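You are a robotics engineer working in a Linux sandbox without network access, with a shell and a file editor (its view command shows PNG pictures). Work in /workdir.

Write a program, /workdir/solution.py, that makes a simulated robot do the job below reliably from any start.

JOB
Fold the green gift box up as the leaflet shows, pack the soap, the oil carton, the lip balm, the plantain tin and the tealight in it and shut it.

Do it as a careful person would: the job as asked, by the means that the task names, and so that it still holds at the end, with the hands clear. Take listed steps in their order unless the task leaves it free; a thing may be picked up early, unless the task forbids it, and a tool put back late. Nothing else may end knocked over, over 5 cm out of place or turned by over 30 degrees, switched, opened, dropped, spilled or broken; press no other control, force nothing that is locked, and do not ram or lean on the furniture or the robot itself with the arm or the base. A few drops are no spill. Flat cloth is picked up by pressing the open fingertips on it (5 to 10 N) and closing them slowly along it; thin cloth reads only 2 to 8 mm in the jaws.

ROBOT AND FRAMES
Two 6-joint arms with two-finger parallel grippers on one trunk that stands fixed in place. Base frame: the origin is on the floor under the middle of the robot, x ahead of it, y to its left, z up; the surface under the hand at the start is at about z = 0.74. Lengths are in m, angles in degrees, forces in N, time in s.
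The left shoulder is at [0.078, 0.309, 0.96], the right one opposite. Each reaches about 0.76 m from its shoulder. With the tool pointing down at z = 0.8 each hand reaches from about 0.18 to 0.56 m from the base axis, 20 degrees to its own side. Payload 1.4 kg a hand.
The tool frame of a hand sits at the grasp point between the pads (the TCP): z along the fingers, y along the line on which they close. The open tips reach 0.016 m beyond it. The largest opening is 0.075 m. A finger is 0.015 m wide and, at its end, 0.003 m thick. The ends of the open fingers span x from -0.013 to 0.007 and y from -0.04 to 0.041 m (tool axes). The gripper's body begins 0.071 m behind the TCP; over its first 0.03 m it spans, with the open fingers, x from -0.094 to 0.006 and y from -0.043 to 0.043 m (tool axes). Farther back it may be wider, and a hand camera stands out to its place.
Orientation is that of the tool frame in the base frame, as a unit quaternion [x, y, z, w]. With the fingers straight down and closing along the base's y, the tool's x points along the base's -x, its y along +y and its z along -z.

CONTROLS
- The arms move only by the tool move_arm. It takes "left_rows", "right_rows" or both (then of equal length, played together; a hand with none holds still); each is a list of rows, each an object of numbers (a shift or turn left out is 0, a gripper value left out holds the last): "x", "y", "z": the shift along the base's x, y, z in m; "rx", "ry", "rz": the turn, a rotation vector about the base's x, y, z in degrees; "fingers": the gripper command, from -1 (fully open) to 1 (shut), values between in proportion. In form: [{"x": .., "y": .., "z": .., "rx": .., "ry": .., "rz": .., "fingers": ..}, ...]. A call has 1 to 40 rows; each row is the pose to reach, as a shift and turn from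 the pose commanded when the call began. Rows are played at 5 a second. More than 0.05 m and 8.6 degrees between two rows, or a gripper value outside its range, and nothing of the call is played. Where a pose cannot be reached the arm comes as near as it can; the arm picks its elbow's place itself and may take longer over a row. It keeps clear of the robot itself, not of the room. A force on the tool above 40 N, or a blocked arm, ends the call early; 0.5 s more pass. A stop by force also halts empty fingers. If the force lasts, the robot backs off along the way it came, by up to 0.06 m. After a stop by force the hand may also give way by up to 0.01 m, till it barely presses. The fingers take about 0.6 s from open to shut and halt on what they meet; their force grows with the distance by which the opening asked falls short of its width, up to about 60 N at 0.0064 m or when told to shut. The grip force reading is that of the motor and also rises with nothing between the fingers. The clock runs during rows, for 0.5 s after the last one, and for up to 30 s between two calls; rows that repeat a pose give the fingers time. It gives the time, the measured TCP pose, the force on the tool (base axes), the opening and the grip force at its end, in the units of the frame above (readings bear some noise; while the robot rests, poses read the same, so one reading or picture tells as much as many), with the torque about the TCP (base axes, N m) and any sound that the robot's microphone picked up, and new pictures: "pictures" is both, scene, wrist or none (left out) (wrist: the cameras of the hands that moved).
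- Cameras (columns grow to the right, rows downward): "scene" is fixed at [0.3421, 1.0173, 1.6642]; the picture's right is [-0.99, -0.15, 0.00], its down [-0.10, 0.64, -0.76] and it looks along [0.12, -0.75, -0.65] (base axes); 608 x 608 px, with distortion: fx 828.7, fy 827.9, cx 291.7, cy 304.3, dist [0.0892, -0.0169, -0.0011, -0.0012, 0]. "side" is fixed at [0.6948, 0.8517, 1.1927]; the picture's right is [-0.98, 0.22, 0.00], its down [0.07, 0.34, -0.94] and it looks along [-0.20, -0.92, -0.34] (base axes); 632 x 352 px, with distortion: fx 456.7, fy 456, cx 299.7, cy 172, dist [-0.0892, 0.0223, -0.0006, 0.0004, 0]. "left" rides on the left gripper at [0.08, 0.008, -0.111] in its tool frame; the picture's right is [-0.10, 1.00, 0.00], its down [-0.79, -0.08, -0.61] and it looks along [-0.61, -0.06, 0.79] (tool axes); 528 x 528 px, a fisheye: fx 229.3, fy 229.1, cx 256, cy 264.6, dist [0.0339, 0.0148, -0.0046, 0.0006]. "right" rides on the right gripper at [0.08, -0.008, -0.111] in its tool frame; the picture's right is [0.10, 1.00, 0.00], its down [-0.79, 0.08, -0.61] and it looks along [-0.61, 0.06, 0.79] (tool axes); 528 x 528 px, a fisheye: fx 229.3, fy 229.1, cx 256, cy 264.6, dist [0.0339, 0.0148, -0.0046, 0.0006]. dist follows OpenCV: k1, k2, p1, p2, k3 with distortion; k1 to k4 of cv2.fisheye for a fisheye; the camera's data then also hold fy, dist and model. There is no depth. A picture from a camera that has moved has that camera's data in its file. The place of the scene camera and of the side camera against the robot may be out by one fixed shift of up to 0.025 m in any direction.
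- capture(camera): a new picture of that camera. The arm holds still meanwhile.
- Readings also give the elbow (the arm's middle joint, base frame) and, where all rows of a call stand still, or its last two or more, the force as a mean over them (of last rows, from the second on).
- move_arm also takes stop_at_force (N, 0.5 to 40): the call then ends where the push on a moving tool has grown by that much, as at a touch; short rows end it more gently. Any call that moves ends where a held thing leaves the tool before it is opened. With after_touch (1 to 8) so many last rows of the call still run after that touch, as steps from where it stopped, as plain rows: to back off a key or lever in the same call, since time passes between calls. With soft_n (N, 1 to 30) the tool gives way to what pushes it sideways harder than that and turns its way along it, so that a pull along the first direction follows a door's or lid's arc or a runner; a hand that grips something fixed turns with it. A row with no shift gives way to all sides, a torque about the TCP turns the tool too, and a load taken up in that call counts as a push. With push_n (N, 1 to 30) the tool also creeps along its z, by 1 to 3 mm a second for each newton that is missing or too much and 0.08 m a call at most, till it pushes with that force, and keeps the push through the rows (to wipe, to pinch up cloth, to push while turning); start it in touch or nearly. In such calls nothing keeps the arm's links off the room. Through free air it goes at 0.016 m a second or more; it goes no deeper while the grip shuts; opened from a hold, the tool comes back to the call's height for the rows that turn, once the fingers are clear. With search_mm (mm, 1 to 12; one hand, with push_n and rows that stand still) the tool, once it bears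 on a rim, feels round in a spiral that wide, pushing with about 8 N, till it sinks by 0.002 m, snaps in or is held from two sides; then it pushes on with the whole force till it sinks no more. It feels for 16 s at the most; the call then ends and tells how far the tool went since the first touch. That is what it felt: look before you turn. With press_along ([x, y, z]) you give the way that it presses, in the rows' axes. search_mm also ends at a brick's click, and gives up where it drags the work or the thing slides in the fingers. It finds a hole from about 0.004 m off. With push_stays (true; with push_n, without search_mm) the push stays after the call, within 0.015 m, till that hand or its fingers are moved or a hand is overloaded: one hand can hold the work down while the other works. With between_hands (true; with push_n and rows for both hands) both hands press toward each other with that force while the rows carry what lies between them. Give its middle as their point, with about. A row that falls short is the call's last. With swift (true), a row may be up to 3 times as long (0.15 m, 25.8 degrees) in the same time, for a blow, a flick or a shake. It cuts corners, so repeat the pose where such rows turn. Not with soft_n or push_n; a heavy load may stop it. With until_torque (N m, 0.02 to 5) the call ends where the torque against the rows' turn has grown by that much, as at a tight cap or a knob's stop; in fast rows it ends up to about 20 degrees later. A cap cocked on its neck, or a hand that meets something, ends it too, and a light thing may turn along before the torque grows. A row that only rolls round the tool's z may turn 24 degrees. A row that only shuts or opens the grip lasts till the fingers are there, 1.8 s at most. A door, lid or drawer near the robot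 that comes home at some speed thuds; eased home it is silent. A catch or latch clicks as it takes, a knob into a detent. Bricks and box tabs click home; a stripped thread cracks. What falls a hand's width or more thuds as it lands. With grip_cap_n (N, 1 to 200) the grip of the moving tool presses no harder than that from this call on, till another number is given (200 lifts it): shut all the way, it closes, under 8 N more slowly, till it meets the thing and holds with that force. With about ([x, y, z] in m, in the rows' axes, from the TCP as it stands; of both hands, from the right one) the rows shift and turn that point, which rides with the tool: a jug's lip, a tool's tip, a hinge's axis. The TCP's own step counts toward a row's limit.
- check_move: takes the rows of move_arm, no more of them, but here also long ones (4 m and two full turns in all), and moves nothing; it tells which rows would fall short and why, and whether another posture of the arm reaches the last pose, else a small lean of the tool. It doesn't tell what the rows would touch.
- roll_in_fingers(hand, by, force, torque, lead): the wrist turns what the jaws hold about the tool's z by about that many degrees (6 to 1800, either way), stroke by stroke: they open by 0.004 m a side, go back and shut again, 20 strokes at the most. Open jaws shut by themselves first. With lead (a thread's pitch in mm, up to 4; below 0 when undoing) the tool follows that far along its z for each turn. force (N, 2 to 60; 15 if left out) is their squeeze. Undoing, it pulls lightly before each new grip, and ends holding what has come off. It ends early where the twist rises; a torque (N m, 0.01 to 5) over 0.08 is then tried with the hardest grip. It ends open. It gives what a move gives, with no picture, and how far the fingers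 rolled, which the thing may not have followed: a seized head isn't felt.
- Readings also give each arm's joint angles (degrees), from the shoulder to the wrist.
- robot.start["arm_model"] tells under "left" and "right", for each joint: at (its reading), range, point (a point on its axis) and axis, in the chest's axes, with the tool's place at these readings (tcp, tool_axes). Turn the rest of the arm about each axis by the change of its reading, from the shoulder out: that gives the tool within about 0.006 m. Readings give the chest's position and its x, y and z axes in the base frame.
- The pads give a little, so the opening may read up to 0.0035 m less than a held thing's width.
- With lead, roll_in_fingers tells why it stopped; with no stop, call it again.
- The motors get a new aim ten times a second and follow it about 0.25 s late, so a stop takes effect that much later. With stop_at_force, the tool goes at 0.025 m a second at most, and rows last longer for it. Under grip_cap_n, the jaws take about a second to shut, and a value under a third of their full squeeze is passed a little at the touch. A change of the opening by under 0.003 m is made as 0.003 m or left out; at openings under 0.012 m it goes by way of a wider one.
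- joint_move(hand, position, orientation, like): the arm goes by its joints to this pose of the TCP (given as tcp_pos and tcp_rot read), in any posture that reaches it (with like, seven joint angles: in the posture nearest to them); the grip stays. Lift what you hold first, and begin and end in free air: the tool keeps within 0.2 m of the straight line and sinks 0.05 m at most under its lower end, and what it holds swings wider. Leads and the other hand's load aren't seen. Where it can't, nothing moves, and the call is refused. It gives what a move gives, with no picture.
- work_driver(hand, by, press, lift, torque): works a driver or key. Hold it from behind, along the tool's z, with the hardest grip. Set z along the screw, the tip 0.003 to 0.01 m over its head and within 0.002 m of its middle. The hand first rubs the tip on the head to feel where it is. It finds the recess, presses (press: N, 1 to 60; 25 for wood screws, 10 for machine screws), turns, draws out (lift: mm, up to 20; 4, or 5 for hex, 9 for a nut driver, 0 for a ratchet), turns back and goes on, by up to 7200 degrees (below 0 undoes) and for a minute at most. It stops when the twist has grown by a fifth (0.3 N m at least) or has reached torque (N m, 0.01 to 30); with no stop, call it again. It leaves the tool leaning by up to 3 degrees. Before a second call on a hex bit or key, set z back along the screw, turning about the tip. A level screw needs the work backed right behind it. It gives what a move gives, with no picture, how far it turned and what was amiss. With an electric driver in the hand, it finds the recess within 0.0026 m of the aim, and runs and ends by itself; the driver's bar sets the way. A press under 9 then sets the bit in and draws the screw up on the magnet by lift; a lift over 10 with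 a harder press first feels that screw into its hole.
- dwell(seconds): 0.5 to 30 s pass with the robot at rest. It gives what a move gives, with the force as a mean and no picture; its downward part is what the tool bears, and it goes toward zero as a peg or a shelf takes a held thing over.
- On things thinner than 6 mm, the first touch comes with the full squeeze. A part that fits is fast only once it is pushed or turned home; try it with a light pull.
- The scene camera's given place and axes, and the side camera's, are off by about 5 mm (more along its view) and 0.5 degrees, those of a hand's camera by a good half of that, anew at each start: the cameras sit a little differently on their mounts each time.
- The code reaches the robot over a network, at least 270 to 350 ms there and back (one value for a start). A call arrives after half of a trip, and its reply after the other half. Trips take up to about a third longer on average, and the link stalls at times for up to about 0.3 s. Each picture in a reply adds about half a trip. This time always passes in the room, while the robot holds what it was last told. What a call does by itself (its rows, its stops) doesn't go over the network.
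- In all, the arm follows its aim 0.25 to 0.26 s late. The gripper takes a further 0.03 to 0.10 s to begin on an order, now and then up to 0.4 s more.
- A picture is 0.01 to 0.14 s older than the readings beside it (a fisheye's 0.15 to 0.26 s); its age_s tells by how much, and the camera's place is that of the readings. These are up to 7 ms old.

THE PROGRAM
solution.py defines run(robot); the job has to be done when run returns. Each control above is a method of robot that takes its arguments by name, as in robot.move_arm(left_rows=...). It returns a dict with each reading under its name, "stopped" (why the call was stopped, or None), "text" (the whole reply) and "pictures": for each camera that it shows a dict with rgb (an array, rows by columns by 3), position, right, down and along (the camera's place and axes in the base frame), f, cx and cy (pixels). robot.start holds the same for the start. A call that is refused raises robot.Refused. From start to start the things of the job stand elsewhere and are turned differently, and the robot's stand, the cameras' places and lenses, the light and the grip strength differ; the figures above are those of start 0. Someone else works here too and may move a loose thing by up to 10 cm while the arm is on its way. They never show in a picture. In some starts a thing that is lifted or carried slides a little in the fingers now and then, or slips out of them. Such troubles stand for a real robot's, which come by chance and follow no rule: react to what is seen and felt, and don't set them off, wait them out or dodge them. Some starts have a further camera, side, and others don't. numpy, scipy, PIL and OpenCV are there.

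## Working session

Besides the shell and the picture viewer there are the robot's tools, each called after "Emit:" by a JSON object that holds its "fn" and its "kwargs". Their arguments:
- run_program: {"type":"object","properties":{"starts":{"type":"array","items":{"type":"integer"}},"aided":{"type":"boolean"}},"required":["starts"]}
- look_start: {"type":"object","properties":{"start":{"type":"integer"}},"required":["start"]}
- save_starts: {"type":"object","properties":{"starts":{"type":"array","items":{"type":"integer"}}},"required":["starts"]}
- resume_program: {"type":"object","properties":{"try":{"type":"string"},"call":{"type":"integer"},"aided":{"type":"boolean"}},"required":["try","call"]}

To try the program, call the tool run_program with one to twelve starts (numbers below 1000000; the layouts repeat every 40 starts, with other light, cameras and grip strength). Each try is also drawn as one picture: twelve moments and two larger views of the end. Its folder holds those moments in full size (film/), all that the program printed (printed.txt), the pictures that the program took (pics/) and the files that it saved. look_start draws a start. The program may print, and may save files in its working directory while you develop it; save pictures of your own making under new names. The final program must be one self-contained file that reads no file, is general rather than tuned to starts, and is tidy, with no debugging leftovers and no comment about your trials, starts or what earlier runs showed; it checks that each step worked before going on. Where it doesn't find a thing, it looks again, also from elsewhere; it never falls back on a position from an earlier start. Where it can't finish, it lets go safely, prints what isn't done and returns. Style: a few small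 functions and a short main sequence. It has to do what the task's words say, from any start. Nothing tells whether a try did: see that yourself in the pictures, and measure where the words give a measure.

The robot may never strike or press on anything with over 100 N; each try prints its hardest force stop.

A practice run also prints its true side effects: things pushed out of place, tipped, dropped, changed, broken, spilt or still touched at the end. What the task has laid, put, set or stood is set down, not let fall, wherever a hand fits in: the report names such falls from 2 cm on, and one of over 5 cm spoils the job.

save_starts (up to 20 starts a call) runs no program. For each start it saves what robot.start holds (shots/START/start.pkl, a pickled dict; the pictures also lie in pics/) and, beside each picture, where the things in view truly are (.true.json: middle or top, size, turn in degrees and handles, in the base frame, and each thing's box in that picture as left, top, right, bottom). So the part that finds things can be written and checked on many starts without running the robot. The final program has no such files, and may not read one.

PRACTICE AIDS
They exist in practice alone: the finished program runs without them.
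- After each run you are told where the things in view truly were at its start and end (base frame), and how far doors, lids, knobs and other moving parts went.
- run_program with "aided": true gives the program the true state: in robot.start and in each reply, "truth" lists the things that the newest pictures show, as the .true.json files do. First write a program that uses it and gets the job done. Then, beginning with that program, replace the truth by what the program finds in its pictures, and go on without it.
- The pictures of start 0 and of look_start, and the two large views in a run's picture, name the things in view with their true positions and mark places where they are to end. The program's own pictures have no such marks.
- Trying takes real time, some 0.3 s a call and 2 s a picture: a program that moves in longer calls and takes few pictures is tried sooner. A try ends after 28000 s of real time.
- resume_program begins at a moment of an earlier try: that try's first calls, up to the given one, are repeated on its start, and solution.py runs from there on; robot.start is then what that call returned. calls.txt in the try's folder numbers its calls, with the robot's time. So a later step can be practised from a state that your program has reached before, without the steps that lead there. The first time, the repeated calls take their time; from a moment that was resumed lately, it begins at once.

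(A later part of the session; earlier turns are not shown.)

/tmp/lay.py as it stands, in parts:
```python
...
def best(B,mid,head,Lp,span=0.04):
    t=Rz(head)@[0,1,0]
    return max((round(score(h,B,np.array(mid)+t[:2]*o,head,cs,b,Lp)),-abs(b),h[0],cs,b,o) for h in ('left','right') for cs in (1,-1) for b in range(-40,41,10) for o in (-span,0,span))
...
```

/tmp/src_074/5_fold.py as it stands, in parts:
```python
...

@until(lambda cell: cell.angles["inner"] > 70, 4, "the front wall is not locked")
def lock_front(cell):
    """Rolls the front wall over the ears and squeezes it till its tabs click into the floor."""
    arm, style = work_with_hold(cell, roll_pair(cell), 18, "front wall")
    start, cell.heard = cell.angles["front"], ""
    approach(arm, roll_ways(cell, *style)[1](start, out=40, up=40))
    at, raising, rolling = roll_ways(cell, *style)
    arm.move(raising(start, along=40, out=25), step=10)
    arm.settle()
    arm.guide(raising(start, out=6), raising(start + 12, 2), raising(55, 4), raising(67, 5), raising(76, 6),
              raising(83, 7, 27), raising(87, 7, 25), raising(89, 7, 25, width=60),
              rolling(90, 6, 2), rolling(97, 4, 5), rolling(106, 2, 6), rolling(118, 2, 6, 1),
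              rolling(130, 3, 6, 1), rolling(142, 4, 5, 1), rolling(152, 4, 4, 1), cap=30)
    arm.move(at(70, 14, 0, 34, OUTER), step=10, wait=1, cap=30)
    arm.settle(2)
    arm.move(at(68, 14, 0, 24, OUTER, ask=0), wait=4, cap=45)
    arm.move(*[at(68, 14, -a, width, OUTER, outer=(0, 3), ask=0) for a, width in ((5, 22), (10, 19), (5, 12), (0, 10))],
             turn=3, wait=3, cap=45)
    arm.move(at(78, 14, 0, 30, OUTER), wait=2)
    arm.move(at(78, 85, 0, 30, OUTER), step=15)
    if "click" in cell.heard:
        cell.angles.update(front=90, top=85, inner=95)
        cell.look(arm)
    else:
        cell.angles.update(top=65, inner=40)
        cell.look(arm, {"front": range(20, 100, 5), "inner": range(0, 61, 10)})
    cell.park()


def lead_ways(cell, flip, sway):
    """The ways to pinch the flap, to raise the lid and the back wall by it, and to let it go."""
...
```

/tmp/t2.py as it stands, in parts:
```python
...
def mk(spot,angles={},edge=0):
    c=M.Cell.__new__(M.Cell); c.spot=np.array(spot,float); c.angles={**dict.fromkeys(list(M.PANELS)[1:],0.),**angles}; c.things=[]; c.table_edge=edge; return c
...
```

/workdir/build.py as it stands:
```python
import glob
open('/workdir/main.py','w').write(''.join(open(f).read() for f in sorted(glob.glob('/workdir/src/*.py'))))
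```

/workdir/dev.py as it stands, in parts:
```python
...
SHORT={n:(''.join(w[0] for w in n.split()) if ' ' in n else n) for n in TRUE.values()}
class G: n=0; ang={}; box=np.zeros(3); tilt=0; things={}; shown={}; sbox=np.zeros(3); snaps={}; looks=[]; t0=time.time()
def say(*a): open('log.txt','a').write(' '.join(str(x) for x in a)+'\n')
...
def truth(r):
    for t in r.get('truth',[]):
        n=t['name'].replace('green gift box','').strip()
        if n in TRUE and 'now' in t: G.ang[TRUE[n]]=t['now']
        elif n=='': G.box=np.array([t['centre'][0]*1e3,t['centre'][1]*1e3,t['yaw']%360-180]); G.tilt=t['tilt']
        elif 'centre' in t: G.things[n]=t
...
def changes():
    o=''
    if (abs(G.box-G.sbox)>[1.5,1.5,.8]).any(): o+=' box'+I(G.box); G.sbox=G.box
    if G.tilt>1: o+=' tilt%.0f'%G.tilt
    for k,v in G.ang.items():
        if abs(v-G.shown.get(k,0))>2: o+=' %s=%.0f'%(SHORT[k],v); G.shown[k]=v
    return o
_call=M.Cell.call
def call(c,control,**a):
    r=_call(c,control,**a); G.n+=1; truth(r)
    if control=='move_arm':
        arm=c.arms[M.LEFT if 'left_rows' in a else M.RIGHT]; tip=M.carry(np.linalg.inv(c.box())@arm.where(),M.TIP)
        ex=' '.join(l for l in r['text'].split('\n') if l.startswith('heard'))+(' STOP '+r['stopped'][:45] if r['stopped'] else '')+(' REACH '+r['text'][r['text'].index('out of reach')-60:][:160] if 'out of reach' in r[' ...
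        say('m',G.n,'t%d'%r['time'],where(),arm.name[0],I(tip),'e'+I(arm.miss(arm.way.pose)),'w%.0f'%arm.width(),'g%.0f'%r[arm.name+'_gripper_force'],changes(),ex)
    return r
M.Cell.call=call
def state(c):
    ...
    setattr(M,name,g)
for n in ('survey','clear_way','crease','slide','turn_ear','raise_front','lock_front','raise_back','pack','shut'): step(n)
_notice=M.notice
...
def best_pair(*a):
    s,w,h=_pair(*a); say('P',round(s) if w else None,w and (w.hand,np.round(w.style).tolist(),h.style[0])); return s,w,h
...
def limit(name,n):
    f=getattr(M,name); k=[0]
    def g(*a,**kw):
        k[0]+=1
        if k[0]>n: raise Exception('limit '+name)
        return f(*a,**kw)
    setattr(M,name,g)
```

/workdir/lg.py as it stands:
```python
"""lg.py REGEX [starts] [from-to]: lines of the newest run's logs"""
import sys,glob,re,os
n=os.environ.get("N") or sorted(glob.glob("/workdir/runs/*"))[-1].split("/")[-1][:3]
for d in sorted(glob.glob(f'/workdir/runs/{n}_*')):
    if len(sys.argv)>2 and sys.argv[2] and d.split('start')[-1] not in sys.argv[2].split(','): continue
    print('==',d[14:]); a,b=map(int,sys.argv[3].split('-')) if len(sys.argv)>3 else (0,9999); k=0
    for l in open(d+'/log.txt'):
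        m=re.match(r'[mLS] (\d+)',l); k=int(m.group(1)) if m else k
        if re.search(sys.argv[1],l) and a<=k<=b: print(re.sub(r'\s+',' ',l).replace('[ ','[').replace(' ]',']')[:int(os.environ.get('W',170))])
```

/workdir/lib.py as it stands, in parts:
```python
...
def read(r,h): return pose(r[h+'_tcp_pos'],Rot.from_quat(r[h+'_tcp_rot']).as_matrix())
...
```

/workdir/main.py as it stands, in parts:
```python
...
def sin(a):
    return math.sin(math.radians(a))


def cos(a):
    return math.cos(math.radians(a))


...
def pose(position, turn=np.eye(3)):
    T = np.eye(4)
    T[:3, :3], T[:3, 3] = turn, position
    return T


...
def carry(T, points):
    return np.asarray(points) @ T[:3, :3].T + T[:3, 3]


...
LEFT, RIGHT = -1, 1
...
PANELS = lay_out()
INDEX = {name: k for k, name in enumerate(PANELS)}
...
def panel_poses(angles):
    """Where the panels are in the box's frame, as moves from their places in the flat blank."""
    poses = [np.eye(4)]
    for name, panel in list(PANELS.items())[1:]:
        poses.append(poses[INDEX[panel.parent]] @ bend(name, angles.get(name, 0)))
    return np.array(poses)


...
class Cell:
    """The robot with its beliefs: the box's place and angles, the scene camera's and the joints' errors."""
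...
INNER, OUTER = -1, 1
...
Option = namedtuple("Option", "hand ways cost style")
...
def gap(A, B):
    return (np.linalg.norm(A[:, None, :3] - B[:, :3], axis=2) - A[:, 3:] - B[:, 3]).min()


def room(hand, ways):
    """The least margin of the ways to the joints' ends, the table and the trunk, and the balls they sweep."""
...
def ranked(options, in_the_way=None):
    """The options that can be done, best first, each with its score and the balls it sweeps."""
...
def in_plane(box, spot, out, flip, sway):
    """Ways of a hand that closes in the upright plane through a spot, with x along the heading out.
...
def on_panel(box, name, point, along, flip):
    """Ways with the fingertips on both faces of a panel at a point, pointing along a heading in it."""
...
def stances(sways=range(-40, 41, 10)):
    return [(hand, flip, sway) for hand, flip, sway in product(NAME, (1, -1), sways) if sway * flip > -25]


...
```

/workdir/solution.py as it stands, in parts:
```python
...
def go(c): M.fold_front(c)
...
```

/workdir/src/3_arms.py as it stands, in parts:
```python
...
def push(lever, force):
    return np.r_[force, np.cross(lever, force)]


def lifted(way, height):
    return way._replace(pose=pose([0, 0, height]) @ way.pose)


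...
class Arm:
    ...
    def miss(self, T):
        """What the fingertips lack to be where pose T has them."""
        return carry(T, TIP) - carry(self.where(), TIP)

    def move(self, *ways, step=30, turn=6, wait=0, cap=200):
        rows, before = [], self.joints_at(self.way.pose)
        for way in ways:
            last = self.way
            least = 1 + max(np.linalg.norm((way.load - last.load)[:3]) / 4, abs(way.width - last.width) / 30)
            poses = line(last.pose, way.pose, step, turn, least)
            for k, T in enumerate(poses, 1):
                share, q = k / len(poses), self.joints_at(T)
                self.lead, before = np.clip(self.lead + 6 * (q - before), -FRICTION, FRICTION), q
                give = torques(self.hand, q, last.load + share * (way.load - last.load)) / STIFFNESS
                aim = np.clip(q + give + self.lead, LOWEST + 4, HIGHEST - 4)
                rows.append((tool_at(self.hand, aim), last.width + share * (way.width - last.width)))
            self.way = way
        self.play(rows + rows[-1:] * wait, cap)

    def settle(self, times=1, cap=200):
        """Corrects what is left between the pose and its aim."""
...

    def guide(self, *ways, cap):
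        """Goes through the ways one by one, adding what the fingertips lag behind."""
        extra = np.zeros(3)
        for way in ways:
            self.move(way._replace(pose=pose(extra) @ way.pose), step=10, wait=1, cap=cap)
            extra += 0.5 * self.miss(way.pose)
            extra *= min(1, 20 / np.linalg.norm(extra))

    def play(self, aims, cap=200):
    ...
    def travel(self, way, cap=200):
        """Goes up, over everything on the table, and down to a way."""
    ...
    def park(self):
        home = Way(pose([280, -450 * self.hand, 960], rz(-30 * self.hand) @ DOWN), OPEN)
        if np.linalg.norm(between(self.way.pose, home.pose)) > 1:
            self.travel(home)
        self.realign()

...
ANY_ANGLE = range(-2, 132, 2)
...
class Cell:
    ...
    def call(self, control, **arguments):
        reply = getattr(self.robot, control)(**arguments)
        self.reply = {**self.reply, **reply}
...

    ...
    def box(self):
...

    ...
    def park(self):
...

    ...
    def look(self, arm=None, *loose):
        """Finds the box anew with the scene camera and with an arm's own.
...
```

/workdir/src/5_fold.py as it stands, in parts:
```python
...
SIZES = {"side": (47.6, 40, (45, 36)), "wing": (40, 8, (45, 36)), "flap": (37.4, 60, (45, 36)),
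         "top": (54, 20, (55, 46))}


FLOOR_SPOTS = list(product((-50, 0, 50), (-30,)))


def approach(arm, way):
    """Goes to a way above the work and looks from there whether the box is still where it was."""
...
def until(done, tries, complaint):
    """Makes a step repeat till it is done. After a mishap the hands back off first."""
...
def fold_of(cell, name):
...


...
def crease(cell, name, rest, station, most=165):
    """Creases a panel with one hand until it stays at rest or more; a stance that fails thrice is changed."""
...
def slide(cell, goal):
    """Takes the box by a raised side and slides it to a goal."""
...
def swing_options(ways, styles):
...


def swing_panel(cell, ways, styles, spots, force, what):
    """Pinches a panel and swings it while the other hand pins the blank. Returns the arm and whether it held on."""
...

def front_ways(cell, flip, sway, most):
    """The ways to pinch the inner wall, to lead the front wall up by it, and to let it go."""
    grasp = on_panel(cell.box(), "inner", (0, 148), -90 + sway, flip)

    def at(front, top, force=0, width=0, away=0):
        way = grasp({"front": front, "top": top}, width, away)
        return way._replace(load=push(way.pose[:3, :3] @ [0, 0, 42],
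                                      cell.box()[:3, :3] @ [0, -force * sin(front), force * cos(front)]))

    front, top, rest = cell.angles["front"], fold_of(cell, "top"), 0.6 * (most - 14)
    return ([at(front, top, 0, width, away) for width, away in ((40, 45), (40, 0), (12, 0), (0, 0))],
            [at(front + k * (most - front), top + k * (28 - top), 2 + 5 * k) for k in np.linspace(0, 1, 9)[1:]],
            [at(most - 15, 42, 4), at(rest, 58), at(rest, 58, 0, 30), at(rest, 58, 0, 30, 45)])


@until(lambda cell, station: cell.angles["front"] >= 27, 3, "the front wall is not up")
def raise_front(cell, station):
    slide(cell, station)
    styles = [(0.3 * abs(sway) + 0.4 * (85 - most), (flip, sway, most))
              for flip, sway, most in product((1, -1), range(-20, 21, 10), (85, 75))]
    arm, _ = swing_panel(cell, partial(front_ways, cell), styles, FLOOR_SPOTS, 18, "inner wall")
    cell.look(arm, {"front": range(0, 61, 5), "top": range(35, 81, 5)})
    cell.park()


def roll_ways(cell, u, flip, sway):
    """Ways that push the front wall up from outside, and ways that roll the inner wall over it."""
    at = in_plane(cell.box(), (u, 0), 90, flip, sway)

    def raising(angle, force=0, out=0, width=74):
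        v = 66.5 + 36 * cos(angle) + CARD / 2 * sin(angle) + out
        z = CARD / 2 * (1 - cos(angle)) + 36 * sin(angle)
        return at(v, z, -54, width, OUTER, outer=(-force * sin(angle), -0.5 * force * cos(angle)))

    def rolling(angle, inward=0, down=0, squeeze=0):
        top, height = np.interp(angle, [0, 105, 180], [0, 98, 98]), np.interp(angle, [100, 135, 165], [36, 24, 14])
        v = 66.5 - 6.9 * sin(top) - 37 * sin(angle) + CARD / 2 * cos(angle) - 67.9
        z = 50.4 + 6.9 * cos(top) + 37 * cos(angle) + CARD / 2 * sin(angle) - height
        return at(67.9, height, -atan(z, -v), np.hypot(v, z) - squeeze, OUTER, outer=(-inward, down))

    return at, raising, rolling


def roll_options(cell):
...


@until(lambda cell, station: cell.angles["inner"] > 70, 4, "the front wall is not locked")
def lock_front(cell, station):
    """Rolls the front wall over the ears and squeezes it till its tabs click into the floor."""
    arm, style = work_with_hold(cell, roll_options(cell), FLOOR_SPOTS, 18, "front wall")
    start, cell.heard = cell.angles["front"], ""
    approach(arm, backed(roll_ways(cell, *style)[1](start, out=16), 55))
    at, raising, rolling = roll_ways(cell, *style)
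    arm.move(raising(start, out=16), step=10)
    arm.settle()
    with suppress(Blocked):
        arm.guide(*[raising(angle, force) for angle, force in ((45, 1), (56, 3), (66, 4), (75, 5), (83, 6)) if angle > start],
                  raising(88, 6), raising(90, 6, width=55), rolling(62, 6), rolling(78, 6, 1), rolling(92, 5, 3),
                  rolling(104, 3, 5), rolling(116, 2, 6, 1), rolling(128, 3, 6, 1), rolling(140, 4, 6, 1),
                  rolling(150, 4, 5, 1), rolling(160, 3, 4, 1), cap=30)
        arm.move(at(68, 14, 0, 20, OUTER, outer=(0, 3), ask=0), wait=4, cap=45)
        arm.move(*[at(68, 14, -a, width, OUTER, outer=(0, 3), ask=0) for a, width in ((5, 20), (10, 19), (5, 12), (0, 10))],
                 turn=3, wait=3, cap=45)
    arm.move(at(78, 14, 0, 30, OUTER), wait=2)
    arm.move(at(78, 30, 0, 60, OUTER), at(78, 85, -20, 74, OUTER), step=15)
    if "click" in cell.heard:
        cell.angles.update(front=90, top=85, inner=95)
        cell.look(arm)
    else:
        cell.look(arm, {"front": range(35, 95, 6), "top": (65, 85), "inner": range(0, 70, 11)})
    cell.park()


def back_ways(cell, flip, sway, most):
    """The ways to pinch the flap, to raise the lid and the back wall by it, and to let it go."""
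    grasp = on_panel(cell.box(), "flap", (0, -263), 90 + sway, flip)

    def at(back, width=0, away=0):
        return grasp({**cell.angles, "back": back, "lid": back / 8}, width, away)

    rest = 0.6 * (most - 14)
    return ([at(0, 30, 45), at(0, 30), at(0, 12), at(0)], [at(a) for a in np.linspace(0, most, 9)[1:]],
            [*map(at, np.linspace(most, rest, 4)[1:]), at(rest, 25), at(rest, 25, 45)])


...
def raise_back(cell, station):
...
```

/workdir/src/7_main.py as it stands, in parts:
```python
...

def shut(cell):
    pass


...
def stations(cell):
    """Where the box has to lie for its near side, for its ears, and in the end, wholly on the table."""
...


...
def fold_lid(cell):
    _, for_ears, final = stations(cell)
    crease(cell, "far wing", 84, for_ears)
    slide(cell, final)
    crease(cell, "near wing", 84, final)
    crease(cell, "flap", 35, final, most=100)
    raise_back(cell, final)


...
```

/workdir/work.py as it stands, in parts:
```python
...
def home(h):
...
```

```bash
cd /workdir; python3 - <<'E'
p='src/5_fold.py'; s=open(p).read()
a=s.index('def front_ways'); b=s.index('def roll_ways')
s=s[:a]+'''def lead_ways(cell, wall, flip, sway, most):
    """The ways to pinch the raised end of the front or the back, to lead its wall up by it, and to let it go."""
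    end, joint, v, opened, force = LEADS[wall]
    grasp = on_panel(cell.box(), end, (0, v), PANELS[end].out + 180 + sway, flip)
    start, bent = cell.angles[wall], fold_of(cell, joint)

    def at(angle, bent, share=0, width=0, away=0):
        way = grasp({wall: angle, joint: bent, "lid": cell.angles["lid"] + (angle - start) / 8}, width, away)
        lift = cell.box()[:3, :3] @ [0, -np.sign(v) * sin(angle), cos(angle)]
        return way._replace(load=push(way.pose[:3, :3] @ [0, 0, 40], share * force * lift))

    rest, stays = 0.6 * (most - 14), (bent + opened) / 2 + 5
    return ([at(start, bent, 0, width, away) for width, away in ((40, 45), (40, 0), (12, 0), (0, 0))],
            [at(start + k * (most - start), bent + k * (opened - bent), 0.3 + 0.7 * k) for k in np.linspace(0, 1, 9)[1:]],
            [at(most - 15, opened + 10, 0.5), at(rest, stays), at(rest, stays, 0, 30), at(rest, stays, 0, 30, 45)])


@until(lambda cell, wall, station: cell.angles[wall] >= 27, 3, "the {} wall is not up")
def raise_wall(cell, wall, station):
    slide(cell, station)
    styles = [(0.3 * abs(sway) + 0.4 * (86 - most), (flip, sway, most))
              for flip, sway, most in product((1, -1), range(-20, 21, 10), (86, 78, 70))]
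    arm, _ = swing_panel(cell, partial(lead_ways, cell, wall), styles, FLOOR_SPOTS[wall], 18, f"{wall} wall")
    if wall == "front":
        cell.look(arm, {"front": range(0, 61, 5), "top": range(35, 81, 5)})
    else:
        cell.look(arm, {"back": range(0, 61, 4), "lid": range(-8, 33, 5)}, {"flap": ANY_ANGLE})
    cell.park()


'''+s[b:]
s=s[:s.index('def back_ways')]
s=s.replace('''FLOOR_SPOTS = list(product((-50, 0, 50), (-30,)))
''','''# The panel that is pinched to lead a wall up, the crease before it, where, how far that opens, and the force.
LEADS = {"front": ("inner", "top", 148, 36, 5), "back": ("flap", "flap", -258, 12, 2)}
FLOOR_SPOTS = {"front": [(-50, -30), (0, -30), (50, -30)], "back": [(-40, 0), (0, 0), (40, 0), (0, 15)]}
''').replace('''(55, 46))}


# The panel''','''(55, 46))}
# The panel''').replace('roll_options(cell), FLOOR_SPOTS,','roll_options(cell), FLOOR_SPOTS["front"],').replace('lambda cell, station: cell.angles["inner"] > 70','lambda cell: cell.angles["inner"] > 70').replace('def lock_front(cell, station)','def lock_front(cell)')
open(p,'w').write(s)
p='src/7_main.py'; s=open(p).read()
s=s.replace('raise_front(cell, station)','raise_wall(cell, "front", station)').replace('lock_front(cell, station)','lock_front(cell)').replace('raise_back(cell, final)','raise_wall(cell, "back", final)')
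s=s.replace('''def shut(cell):
    pass
''','''def lid_ways(cell, flip, sway):
    """Ways with one fingertip on the lid's outer face and, once the lid is low, the other on its crease."""
    at = in_plane(cell.box(), (0, 0), -90, flip, sway)

    def on_lid(back, lid, away=0, inner=(0, 0), outer=(0, 0)):
        _, v, z = carry(panel_poses({"back": back, "lid": lid})[INDEX["lid"]], [0, -192, -away])
        return at(-v, z, -min(180 - back - lid, 50), 68, INNER, inner, outer)

    return on_lid


def flap_ways(cell, flip, sway):
    """Ways with the shut fingertips on the front wall's ridge, and on the flap's outer face."""
    at, back = in_plane(cell.box(), (0, 0), 90, flip, sway), cell.angles["back"]

    def on_ridge(height, force=0, out=0):
        return at(63 + out, 54 + height, -48, 0, 0, (0, force))

    def on_flap(lid, flap, force=0, away=0):
        poses = panel_poses({"back": back, "lid": lid, "flap": flap})
        _, v, z = carry(poses[INDEX["flap"]], [0, -265, -1.5 - away])
        return at(v, z, -48, 0, 0, (-force, 0.2 * force))

    return on_ridge, on_flap


def shutting_styles(cell):
    """For each hand the best stance for shutting the lid, or None."""
    lid, flap = [], []
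    for _, flip, sway in stances(range(-20, 21, 10)):
        on_lid, (on_ridge, _) = lid_ways(cell, flip, sway), flap_ways(cell, flip, sway)
        lid.append(Option(RIGHT, [on_lid(cell.angles["back"], cell.angles["lid"], 35), on_lid(85, 15), on_lid(90, 45),
                                  on_lid(90, 90)], abs(sway), (flip, sway)))
        flap.append(Option(LEFT, [on_ridge(0), on_ridge(70, out=45)], abs(sway), (flip, sway)))
    found = ranked(lid), ranked(flap)
    return [best[0][1].style for best in found] if all(found) else None


def swing_lid(cell, on_lid, on_ridge):
    """The right hand swings the lid over while the left holds the box; then the right holds it by its crease."""
    left, right = cell.arms[LEFT], cell.arms[RIGHT]
    back, lid = cell.angles["back"], cell.angles["lid"]
    left.move(on_ridge(12), step=10)
    left.settle()
    left.move(*[on_ridge(height, force) for height, force in ((4, 0), (0, 0), (0, 4), (0, 14))])
    right.travel(on_lid(back, lid, 35))
    right.guide(*[on_lid(*np.linspace((back, lid), (90, max(lid + 8, 28)), 5)[k], 0, (-0.7 * k, 0.2 * k)) for k in range(5)],
                on_lid(90, max(lid + 8, 42), 0, (-3, 2)), cap=200)
    low = max(lid + 8, 52)
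    right.move(on_lid(90, low, 0, (-2, 2), (-2, 8)), step=8, wait=1)
    left.move(on_ridge(0), on_ridge(6, out=8), on_ridge(35, out=60), on_ridge(75, out=50), step=15)
    right.move(on_lid(90, max(low, 62), 0, (-1, 2), (-2, 12)), step=8, wait=1)
    cell.angles.update(back=90, lid=max(low, 62))


def tuck_flap(cell, on_lid, on_flap):
    """The left hand bends the flap in behind the front wall while the right pushes against it."""
    left, right = cell.arms[LEFT], cell.arms[RIGHT]
    lid, flap = cell.angles["lid"], cell.angles["flap"]
    left.move(on_flap(lid, flap, away=12), step=12)
    left.settle()
    extra = np.zeros(3)
    for share, bent, force in ((0, flap, 1), (0.15, flap + 14, 3), (0.3, 72, 6), (0.45, 86, 8), (0.6, 97, 9),
                               (0.8, 105, 10), (1, 105, 10)):
        low = lid + share * (70 - lid)
        right.move(on_lid(90, low, 0, (-1, 2), (-0.8 * force, 12)), step=8)
        extra = left.guide(on_flap(low, max(bent, flap), force), extra=extra, cap=200)
    for low, bent in ((73.5, 103), (76.5, 100)):
        extra = left.guide(on_flap(low, bent, 10), extra=extra, cap=200)
        right.move(on_lid(90, low, 0, (-1, 4), (-8, 11)), step=8)
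    right.move(on_lid(90, 80, 0, (-1, 7), (-4, 8)), step=8)
    left.move(on_flap(76.5, 100, 3), on_flap(75, 100, away=25), step=8)
    right.move(on_lid(90, 85, 0, (0, 10), (-1, 5)), on_lid(90, 90, 0, (0, 15), (-1, 3)), step=5, wait=2)


@until(lambda cell, station: cell.angles["back"] + cell.angles["lid"] > 175, 4, "the lid is not shut")
def shut(cell, station):
    """Swings the lid over, tucks its flap in and presses it home."""
    left, right = cell.arms[LEFT], cell.arms[RIGHT]
    cell.park()
    if not shutting_styles(cell):
        slide(cell, station)
    lid_style, flap_style = shutting_styles(cell)
    approach(left, flap_ways(cell, *flap_style)[0](40, out=25))
    on_lid = lid_ways(cell, *lid_style)
    swing_lid(cell, on_lid, flap_ways(cell, *flap_style)[0])
    cell.look(left, {"lid": range(54, 75, 3), "flap": range(20, 80, 5)})
    tuck_flap(cell, on_lid, flap_ways(cell, *flap_style)[1])
    left.move(lifted(left.way, 50))
    cell.call("dwell", seconds=10)
    right.move(on_lid(90, 90), on_lid(90, 90, 12), on_lid(90, 90, 80), step=12)
    cell.call("dwell", seconds=3)
    cell.look(left, {"back": range(55, 91, 7), "lid": range(45, 91, 5)}, {"flap": range(40, 95, 6)})
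    cell.park()
''').replace('    shut(cell)\n','    shut(cell, stations(cell)[2])\n')
if not s.endswith('\n'): s+='\n'
s=s.replace('    shut(cell)\n','    shut(cell, stations(cell)[2])\n')
open(p,'w').write(s)
p='src/3_arms.py'; s=open(p).read()
s=s.replace('''    def guide(self, *ways, cap):
        """Goes through the ways one by one, adding what the fingertips lag behind."""
        extra = np.zeros(3)
        for way in ways:
            self.move(way._replace(pose=pose(extra) @ way.pose), step=10, wait=1, cap=cap)
            extra += 0.5 * self.miss(way.pose)
            extra *= min(1, 20 / np.linalg.norm(extra))
''','''    def guide(self, *ways, extra=(0, 0, 0), cap=200):
        """Goes through the ways one by one, adding what the fingertips lag behind. Returns that extra."""
        for way in ways:
            self.move(way._replace(pose=pose(extra) @ way.pose), step=10, wait=1, cap=cap)
            extra = extra + 0.5 * self.miss(way.pose)
            extra *= min(1, 20 / np.linalg.norm(extra))
        return extra
''')
open(p,'w').write(s)
s=open('dev.py').read().replace("'raise_front','lock_front','raise_back'","'raise_wall','lock_front'"); open('dev.py','w').write(s)
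E
sed -i 's/, cap=200)$/)/' src/7_main.py; python3 build.py
cat > /tmp/q2.py <<'E'
exec(open('/tmp/t2.py').read())
from itertools import product
from functools import partial
import time
A={'near side':82,'far side':82,**{f'{a} {b} ear':82 for a in('near','far') for b in('front','back')},'top':75}
def show(r): s,w,h=r; return (round(s),w.hand,w.style,h.style[0],np.round(h.style[1][:,2],2).tolist()) if w else None
st=[(0.3*abs(sw)+0.4*(86-m),(f,sw,m)) for f,sw,m in product((1,-1),range(-20,21,10),(86,78,70))]
for x,y in product((370,385),(-14,0,14)):
    c=mk((x,y,0),A); print(x,y,'front',show(M.best_pair(c,M.swing_options(partial(M.lead_ways,c,'front'),st),M.FLOOR_SPOTS['front'])))
A.update(front=90,top=86,inner=93,**{'near wing':86,'far wing':86})
for x,y,fl in product((400,450),(0,14),(35,50,65)):
    c=mk((x,y,0),{**A,'flap':fl})
    print(x,y,fl,show(M.best_pair(c,M.swing_options(partial(M.lead_ways,c,'back'),st),M.FLOOR_SPOTS['back'])))
for x,y in product((370,400,450,480),(-40,0,40)):
    c=mk((x,y,0),{**A,'flap':40,'back':42,'lid':5}); r=M.shutting_styles(c); o=''
    if r:
        ol=M.lid_ways(c,*r[0]); orr,of=M.flap_ways(c,*r[1]); c.angles['back']=90; of=M.flap_ways(c,*r[1])[1]
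        o=[round(M.room(1,[w])[0]) for w in (ol(42,5,35),ol(85,15),ol(90,45),ol(90,66),ol(90,90))],[round(M.room(-1,[w])[0]) for w in (orr(0),of(62,40),of(76,100))],[round(M.gap(M.room(1,[a])[1],M.room(-1,[b])[1])) for a,b in ((ol(90,62),of(62,40)),(ol(90,80),of(76,100)),(ol(90,90),of(75,100,away=25)))]
    print(x,y,r,o)
E
python3 /tmp/q2.py
```

```text
370 -14 front (12, -1, (1, 0, 70), (50, -30), [0.55, 0.39, -0.74])
370 0 front (12, -1, (1, 0, 70), (50, -30), [0.54, 0.4, -0.74])
370 14 front (12, -1, (1, 0, 70), (0, -30), [0.49, 0.45, -0.74])
385 -14 front (12, -1, (1, 0, 70), (50, -30), [0.55, 0.38, -0.74])
385 0 front (12, -1, (1, 0, 70), (50, -30), [0.54, 0.39, -0.74])
385 14 front (12, -1, (1, 0, 70), (50, -30), [0.53, 0.4, -0.74])
400 0 35 (4, 1, (-1, 0, 70), (-40, 0), [0.18, -0.18, -0.97])
400 0 50 (17, 1, (-1, -10, 70), (-40, 0), [0.49, -0.09, -0.87])
400 0 65 (17, 1, (-1, -10, 70), (-40, 0), [0.49, -0.09, -0.87])
400 14 35 (4, 1, (-1, 0, 70), (-40, 0), [0.19, -0.18, -0.97])
400 14 50 (17, 1, (-1, -10, 70), (-40, 0), [0.49, -0.08, -0.87])
400 14 65 (17, 1, (-1, -10, 70), (-40, 0), [0.49, -0.08, -0.87])
450 0 35 (-1, 1, (-1, -10, 70), (-40, 0), [0.38, -0.33, -0.87])
450 0 50 (17, 1, (-1, -10, 70), (-40, 0), [0.5, -0.05, -0.87])
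450 0 65 (17, 1, (-1, -10, 70), (-40, 0), [0.5, -0.05, -0.87])
450 14 35 (-1, 1, (-1, -10, 70), (-40, 0), [0.39, -0.32, -0.87])
450 14 50 (17, 1, (-1, -10, 70), (-40, 0), [0.5, -0.04, -0.87])
450 14 65 (17, 1, (-1, -10, 70), (-40, 0), [0.5, -0.04, -0.87])
370 -40 [(1, 0), (-1, 0)] ([34, 77, 84, 105, 74], [75, 88, 75], [58, 36, 48])
370 0 [(1, 0), (-1, 0)] ([34, 79, 84, 105, 66], [75, 84, 75], [58, 36, 48])
370 40 [(1, 0), (-1, 0)] ([34, 83, 84, 105, 56], [75, 82, 75], [58, 36, 48])
400 -40 [(1, 0), (-1, 0)] ([34, 77, 84, 100, 66], [75, 87, 75], [58, 36, 48])
400 0 [(1, 0), (-1, 0)] ([34, 79, 84, 100, 57], [75, 84, 75], [58, 36, 48])
400 40 [(1, 0), (-1, 0)] ([34, 82, 84, 98, 44], [75, 81, 75], [58, 36, 48])
450 -40 [(1, 0), (-1, 0)] ([34, 77, 84, 83, 46], [75, 86, 75], [58, 36, 48])
450 0 [(1, 0), (-1, 0)] ([34, 78, 84, 82, 32], [75, 83, 75], [58, 36, 48])
450 40 [(1, 10), (-1, 0)] ([32, 91, 83, 102, 56], [75, 81, 75], [59, 36, 47])
480 -40 [(1, 0), (-1, 0)] ([34, 76, 84, 70, 20], [75, 85, 75], [58, 36, 48])
480 0 [(1, 10), (-1, 0)] ([32, 85, 83, 102, 56], [75, 83, 75], [59, 36, 47])
480 40 [(1, 20), (-1, 0)] ([29, 90, 79, 98, 81], [75, 81, 75], [59, 36, 47])
```

```bash
cd /workdir; sed -i 's/crease(cell, "flap", 35, final, most=100)/crease(cell, "flap", 42, final, most=100)/' src/7_main.py; python3 build.py; cat > solution.py <<'E'
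import sys; sys.path.insert(0,'/workdir')
import dev, main as M, numpy as np
dev.limit('shutting_styles',2)
def go(c):
    final=M.stations(c)[2]
    M.crease(c,"flap",42,final,most=100); M.raise_wall(c,"back",final); M.shut(c,final)
def run(robot): dev.start(robot,M.run,go)
E
python3 - <<'E'
s=open('/workdir/dev.py').read()
if 'G.watch' not in s:
    s=s.replace("    return r\nM.Cell.call=call","        if G.watch and not G.ang is None: G.n+=1; truth(_call(c,'capture',camera='scene')); say('   >',changes())\n    return r\nM.Cell.call=call").replace('class G: n=0;','class G: watch=False; n=0;')
E
grep -n "def call" -A8 dev.py | head -12; grep -c truth runs/079_start24/log.txt
```

```text
30:def call(c,control,**a):
31-    r=_call(c,control,**a); G.n+=1; truth(r)
32-    if control=='move_arm':
33-        arm=c.arms[M.LEFT if 'left_rows' in a else M.RIGHT]; tip=M.carry(np.linalg.inv(c.box())@arm.where(),M.TIP)
34-        ex=' '.join(l for l in r['text'].split('\n') if l.startswith('heard'))+(' STOP '+r['stopped'][:45] if r['stopped'] else '')+(' REACH '+r['text'][r['text'].index('out of reach')-60:][:160] if 'out of reach' in r['text'] else '')
35-        say('m',G.n,'t%d'%r['time'],where(),arm.name[0],I(tip),'e'+I(arm.miss(arm.way.pose)),'w%.0f'%arm.width(),'g%.0f'%r[arm.name+'_gripper_force'],changes(),ex)
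36-    return r
37-M.Cell.call=call
38-def state(c):
0
```

Emit:
{"fn": "resume_program", "kwargs": {"try": "074_start34", "call": 611, "aided": true}}

```text
start 34: the program ran to its end; ended at 1710 s after 170 calls; force stops 3, the hardest at 40 N; side effects: none; picture: runs/080_start34/film.png
truly, at the start (base frame, m): green gift box middle [0.405, 0.019, 0.741], turned 167.0 degrees; soap middle [0.338, 0.381, 0.75], turned -9.0 degrees; green gift box inside top [0.405, 0.017, 0.743], turned 167.0 degrees; oil carton middle [0.383, -0.374, 0.751], turned -83.0 degrees; lip balm middle [0.336, -0.292, 0.751], turned 177.0 degrees; plantain tin middle [0.372, 0.285, 0.749], turned -25.0 degrees; tealight middle [0.435, 0.294, 0.748], turned -90.0 degrees; green gift box right back ear middle [0.262, -0.04, 0.741], turned to 0.0 degrees (shut 90.0, open 0.0); green gift box right lid wing middle [0.251, -0.13, 0.741], turned to 0.0 degrees (shut 90.0, open 0.0); green gift box right front ear middle [0.304, 0.138, 0.741], turned to -0.0 degrees (shut 90.0, open 0.0); green gift box back wall middle [0.384, -0.07, 0.741], turned to -0.0 degrees (shut 90.0, open 0.0); green gift box right side middle [0.282, 0.048, 0.741], turned to 0.0 degrees (shut 90.0, open 0.0); green gift box lid middle [0.364, -0.154, 0.741], turned to 0.0 degrees (shut 90.0, open 0.0); green gift box wall top middle [0.433, 0.134, 0.741], turned to -0.0 degrees (shut 90.0, open 0.0); green gift box front wall middle [0.426, 0.107, 0.741], turned to -0.0 degrees (shut 90.0, open 0.0); green gift box inner wall middle [0.439, 0.161, 0.741], turned to 0.0 degrees (shut 90.0, open 0.0)
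truly, at the end (base frame, m): green gift box middle [0.381, 0.176, 0.741], turned -173.0 degrees; soap middle [0.338, 0.381, 0.75], turned -9.0 degrees; green gift box inside top [0.382, 0.174, 0.743], turned -173.0 degrees; oil carton middle [0.383, -0.374, 0.751], turned -83.0 degrees; lip balm middle [0.293, -0.359, 0.751], turned 178.0 degrees; plantain tin middle [0.372, 0.285, 0.749], turned -25.0 degrees; tealight middle [0.435, 0.294, 0.748], turned -90.0 degrees; green gift box wall top middle [0.374, 0.239, 0.79], turned to 93.2 degrees (shut 90.0, open 0.0); green gift box right front ear middle [0.302, 0.23, 0.766], turned to 89.6 degrees (shut 90.0, open 0.0); green gift box front wall middle [0.373, 0.242, 0.766], turned to 89.4 degrees (shut 90.0, open 0.0); green gift box inner wall middle [0.374, 0.235, 0.766], turned to 86.0 degrees (shut 90.0, open 0.0); green gift box left front ear middle [0.446, 0.248, 0.766], turned to 89.6 degrees (shut 90.0, open 0.0); lid middle [0.13, 0.76, 0.974], turned -140.0 degrees; green gift box right side middle [0.281, 0.163, 0.766], turned to 89.6 degrees (shut 90.0, open 0.0); lavender oil bottle middle [0.13, 0.76, 0.94], turned -140.0 degrees; green gift box left side middle [0.482, 0.188, 0.766], turned to 89.6 degrees (shut 90.0, open 0.0)
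truly, parts that move: green gift box right back ear turns from 90 (shut) to 0 (open) degrees: 0 at the start, -0.1 to 149 on the way, 81.4 at the end; green gift box right lid wing turns from 90 (shut) to 0 (open) degrees: 0 at the start, 0 to 141.9 on the way, 84.4 at the end; green gift box right front ear turns from 90 (shut) to 0 (open) degrees: -0 at the start, -0.1 to 149.9 on the way, 89.6 at the end; green gift box back wall turns from 90 (shut) to 0 (open) degrees: -0 at the start, -0.8 to 64.5 on the way, 14.7 at the end; green gift box right side turns from 90 (shut) to 0 (open) degrees: 0 at the start, 0 to 91.7 on the way, 89.6 at the end; green gift box lid turns from 90 (shut) to 0 (open) degrees: 0 at the start, -0.3 to 33.2 on the way, 15 at the end; green gift box wall top turns from 90 (shut) to 0 (open) degrees: -0 at the start, -0.6 to 155.7 on the way, 93.2 at the end; green gift box front wall turns from 90 (shut) to 0 (open) degrees: -0 at the start, -1.2 to 91.8 on the way, 89.4 at the end
```

```bash
cd /workdir; W=150 python3 lg.py '^[SKPXBw]|wall|guide|swing_|tuck|shut' | tail -90
```

```text
== 080_start34
K flap r lean45 sway0 0->7 true 7 
K flap r lean45 sway0 7->21 true 22 
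K flap r lean45 sway0 21->35 true 36 
K flap r lean45 sway0 35->37 true 38 
K flap r lean45 sway10 37->54 true 54 
S 674 t1469 crease flap box(403 41 -1) nw=84 nbe=80 flap=54 ns=89 fw=92 fbe=80 nfe=90 fs=89 
S 687 t1494 slide [400 0 0] box(398 4 0) nw=84 nbe=80 flap=54 ns=90 fw=92 fbe=80 nfe=90 fs=89 top=86 front=89 inner=93 ffe=90 
P 17 (1, [-1, -10, 70], (-40, 0)) 
L 697 approach<swing_panel r [194, 175] d[0.8 -1.8 0.1] err [0.1 -0.9 1. 0.3 1.3 1.1] BAD top:77/86 nfe:86/90 fs:93/89 fw:96/92 
m 698 t1521 move<swing_panel r (-5 -247 18) e(5 -3 1) w2 g20 
m 699 t1529 move<swing_panel r (-5 -100 185) e(5 -3 4) w2 g19 lid=33 nbe=86 flap=7 back=53 
m 700 t1533 move<swing_panel r (-5 -217 168) e(-2 0 1) w30 g0 nbe=82 flap=34 back=22 
L 703 raise_wall<run_step r [167, 136] d[0.4 -1.5 0.2] err [0.3 -0.6 1.2 -0.1 1.5 0.7] BAD top:77/87 lid:17/33 nfe:86/90 box(399 3 0) 
P 8 (1, [-1, -20, 70], (40, 0)) 
L 715 approach<swing_panel r [210, 178] d[0.8 -1.3 -0.1] err [-0.1 -1. 1. 0.7 1.3 0.6] BAD top:76/87 nfe:86/90 fs:93/89 
m 716 t1575 move<swing_panel r (-2 -219 108) e(2 1 3) w2 g18 box(408 -2 0) 
m 717 t1581 move<swing_panel r (-1 -69 188) e(1 -4 1) w2 g19 box(409 -2 1) lid=32 flap=9 back=64 fbe=88 
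m 718 t1586 move<swing_panel r (-12 -195 185) e(-3 0 0) w30 g0 flap=30 back=28 fbe=83 
L 721 raise_wall<run_step r [209, 132] d[1.1 -1.3 -0.5] err [0.4 -0.6 1.2 -0. 1.5 0.9] BAD top:76/87 lid:13/32 flap:35/30 nfe:85/90 ffe:86/90 
S 725 t1605 raise_wall back box(409 -2 1) nw=84 lid=16 nbe=82 flap=30 back=28 ns=89 fw=92 fbe=82 nfe=90 fs=89 top=87 front=89 inner=92 ffe=90 
L 729 approach<shut l [157, 180] d[0.2 -1.6 0.] err [-0.1 0.4 -0.6 -0.3 0.3 0.] BAD top:76/87 flap:35/30 nfe:86/90 
m 730 t1615 move<swing_lid l (-2 63 63) e(2 -0 3) w0 g43 
m 731 t1616 settle<swing_lid l (-2 63 63) e(2 0 3) w0 g44 
m 732 t1618 move<swing_lid l (-3 64 47) e(3 -1 7) w0 g43 
m 734 t1624 move<guide r (-3 -189 47) e(3 0 3) w68 g0 
m 735 t1626 move<guide r (-2 -162 75) e(3 1 2) w68 g0 lid=17 flap=35 
m 736 t1628 move<guide r (-2 -127 92) e(4 0 3) w68 g0 lid=24 flap=54 
m 737 t1630 move<guide r (1 -96 101) e(2 6 -1) w68 g2 flap=51 back=40 
m 738 t1632 move<guide r (4 -78 95) e(-1 27 -2) w69 g7 box(411 4 0) lid=18 flap=68 back=48 
m 739 t1634 move<guide r (-0 -26 75) e(1 3 8) w68 g0 box(405 102 0) lid=24 flap=73 back=28 top=93 inner=86 STOP stopped in row 4 (right hand): the hel
m 741 t1637 move<guide r (-1 -26 75) e(2 2 8) w68 g0 flap=70 
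m 742 t1639 move<swing_lid r (-0 -42 63) e(0 8 15) w68 g0 flap=77 back=26 
m 743 t1642 move<swing_lid l (-1 111 129) e(1 2 0) w0 g44 box(393 141 3) lid=16 flap=40 
m 744 t1643 move<swing_lid r (-21 -47 35) e(20 17 36) w68 g0 box(380 158 5) tilt13 flap=37 
L 748 shut<run_step l [86, 37] d[5.4 -31. 0.3] err [0.1 0.1 0.2 0.1 0. 0.3] BAD top:76/93 inner:94/86 back:91/25 lid:73/15 flap:20/37 nfe:86/90 ffe:86
m 749 t1650 move<tuck_flap l (-2 81 96) e(2 -0 2) w0 g44 tilt13 
m 750 t1651 settle<tuck_flap l (-5 80 94) e(5 0 3) w0 g44 tilt13 
m 751 t1652 move<tuck_flap r (-8 -169 32) e(17 13 32) w68 g0 tilt13 
m 752 t1654 move<guide l (-3 78 83) e(3 2 2) w0 g44 box(381 156 5) tilt15 
m 753 t1655 move<tuck_flap r (-10 -172 31) e(19 17 34) w68 g0 tilt15 
m 754 t1656 move<guide l (-0 73 80) e(2 6 1) w0 g43 tilt14 
m 755 t1657 move<tuck_flap r (-12 -164 33) e(21 8 32) w68 g0 tilt12 
m 756 t1659 move<guide l (-5 59 70) e(5 15 -3) w0 g44 tilt12 
m 757 t1660 move<tuck_flap r (-12 -158 37) e(22 2 29) w68 g0 tilt12 
m 758 t1661 move<guide l (-2 54 68) e(5 20 -6) w0 g44 tilt12 
m 759 t1662 move<tuck_flap r (-12 -155 39) e(22 -1 26) w68 g0 tilt11 
m 760 t1663 move<guide l (-1 53 66) e(4 22 -8) w0 g43 tilt12 
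m 761 t1664 move<tuck_flap r (-12 -152 41) e(22 -4 25) w68 g0 tilt11 
m 762 t1665 move<guide l (-1 50 65) e(5 24 -8) w0 g44 tilt11 
m 763 t1666 move<tuck_flap r (-12 -150 42) e(23 -6 24) w68 g0 tilt12 
m 764 t1668 move<guide l (-1 50 66) e(5 24 -8) w0 g43 tilt12 
m 765 t1669 move<guide l (-1 53 59) e(5 23 -9) w0 g44 tilt10 lid=14 
m 766 t1670 move<tuck_flap r (-13 -141 43) e(24 -14 21) w68 g0 box(379 163 6) tilt9 
m 767 t1671 move<guide l (-4 53 52) e(7 24 -9) w0 g44 box(379 164 5) tilt8 
m 768 t1672 move<tuck_flap r (-14 -139 38) e(25 -15 23) w68 g0 box(378 169 6) tilt8 
m 769 t1674 move<tuck_flap r (-11 -152 30) e(21 -2 30) w68 g0 tilt8 
m 770 t1676 move<tuck_flap l (2 80 58) e(-2 3 -3) w0 g44 box(379 167 6) tilt7 flap=39 
m 771 t1678 move<tuck_flap r (-7 -164 16) e(16 10 36) w68 g3 box(379 165 7) tilt6 flap=74 
m 772 t1679 move<shut l (9 83 109) e(-9 -0 -4) w0 g44 tilt13 
m 774 t1693 move<shut r (10 -158 132) e(-1 2 -0) w68 g0 box(381 176 7) flap=37 
L 778 shut<run_step l [127, 127] d[0.7 -1.7 0.5] err [0. 0.4 -0.6 -0.6 -0.2 0.5] BAD top:76/93 inner:94/86 back:54/25 lid:44/15 flap:88/37 ffe:86/90 
X G.n; out=f(c,*a,**k)| ~^^^^^^^^^^| File "/workdir/main.py", line 903, in run_step| step(cell, *what)| ~~~~^^^^^^^^^^^^^| File "/workdir/main.py", li
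wall 1718 
```

```bash
cd /workdir; ls runs/080_start34/film runs/080_start34/pics | tr '\n' ' ' | cut -c1-1500; N=080 W=170 python3 lg.py '.' 34 725-745; N=068 python3 lg.py 'ridge' 2>/dev/null | head -5; grep -h ridge runs/06*/log.txt runs/06*/printed.txt 2>/dev/null | cut -c1-250 | head -5
```

```text
runs/080_start34/film: 00_289s.png 01_365s.png 02_486s.png 03_602s.png 04_751s.png 05_929s.png 06_1213s.png 07_1379s.png 08_1449s.png 09_1506s.png 10_1588s.png 11_1710s.png  runs/080_start34/pics: 676_scene.json 676_scene.png 677_right.json 677_right.png 686_scene.json 686_scene.png 687_right.json 687_right.png 696_scene.json 696_scene.png 697_right.json 697_right.png 709_scene.json 709_scene.png 710_right.json 710_right.png 719_scene.json 719_scene.png 720_right.json 720_right.png 724_scene.json 724_scene.png 725_right.json 725_right.png 734_scene.json 734_scene.png 735_right.json 735_right.png 740_scene.json 740_scene.png 741_left.json 741_left.png 747_scene.json 747_scene.png 748_left.json 748_left.png 753_scene.json 753_scene.png 754_left.json 754_left.png 758_scene.json 758_scene.png 759_right.json 759_right.png 764_scene.json 764_scene.png 765_right.json 765_right.png 771_scene.json 771_scene.png 772_left.json 772_left.png 776_scene.json 776_scene.png 777_right.json 777_right.png 782_scene.json 782_scene.png 783_right.json 783_right.png 790_scene.json 790_scene.png 791_left.json 791_left.png 809_scene.json 809_scene.png 810_left.json 810_left.png 839_scene.json 839_scene.png 840_left.json 840_left.png 
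== 080_start34
S 725 t1605 raise_wall back box(409 -2 1) nw=84 lid=16 nbe=82 flap=30 back=28 ns=89 fw=92 fbe=82 nfe=90 fs=89 top=87 front=89 inner=92 ffe=90 
m 726 t1610 move<travel l (-12 88 90) e(12 -0 4) w0 g44 
L 729 approach<shut l [157, 180] d[0.2 -1.6 0.] err [-0.1 0.4 -0.6 -0.3 0.3 0.] BAD top:76/87 flap:35/30 nfe:86/90 
m 730 t1615 move<swing_lid l (-2 63 63) e(2 -0 3) w0 g43 
m 731 t1616 settle<swing_lid l (-2 63 63) e(2 0 3) w0 g44 
m 732 t1618 move<swing_lid l (-3 64 47) e(3 -1 7) w0 g43 
m 733 t1622 move<travel r (-11 -210 27) e(11 -2 -4) w68 g0 lid=10 
m 734 t1624 move<guide r (-3 -189 47) e(3 0 3) w68 g0 
m 735 t1626 move<guide r (-2 -162 75) e(3 1 2) w68 g0 lid=17 flap=35 
m 736 t1628 move<guide r (-2 -127 92) e(4 0 3) w68 g0 lid=24 flap=54 
m 737 t1630 move<guide r (1 -96 101) e(2 6 -1) w68 g2 flap=51 back=40 
m 738 t1632 move<guide r (4 -78 95) e(-1 27 -2) w69 g7 box(411 4 0) lid=18 flap=68 back=48 
m 739 t1634 move<guide r (-0 -26 75) e(1 3 8) w68 g0 box(405 102 0) lid=24 flap=73 back=28 top=93 inner=86 STOP stopped in row 4 (right hand): the held thing 
m 740 t1635 after_stop<move l (-7 84 9) e(8 -21 45) w0 g43 box(405 102 1) 
m 741 t1637 move<guide r (-1 -26 75) e(2 2 8) w68 g0 flap=70 
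m 742 t1639 move<swing_lid r (-0 -42 63) e(0 8 15) w68 g0 flap=77 back=26 
m 743 t1642 move<swing_lid l (-1 111 129) e(1 2 0) w0 g44 box(393 141 3) lid=16 flap=40 
m 744 t1643 move<swing_lid r (-21 -47 35) e(20 17 36) w68 g0 box(380 158 5) tilt13 flap=37 
== 068_start34
347 t1147 ridge l [-1.  63.3 52.3]  F [ 3.  2. 17.] [0.415, -0.013] 175.0 0 bear-=82 wing-=87 fear-=90 back=36 side-=89 lid=17 top=85 front=90 inner=94 flap=76 wing+=85 bear+=84 side+=89 fear+=90
```

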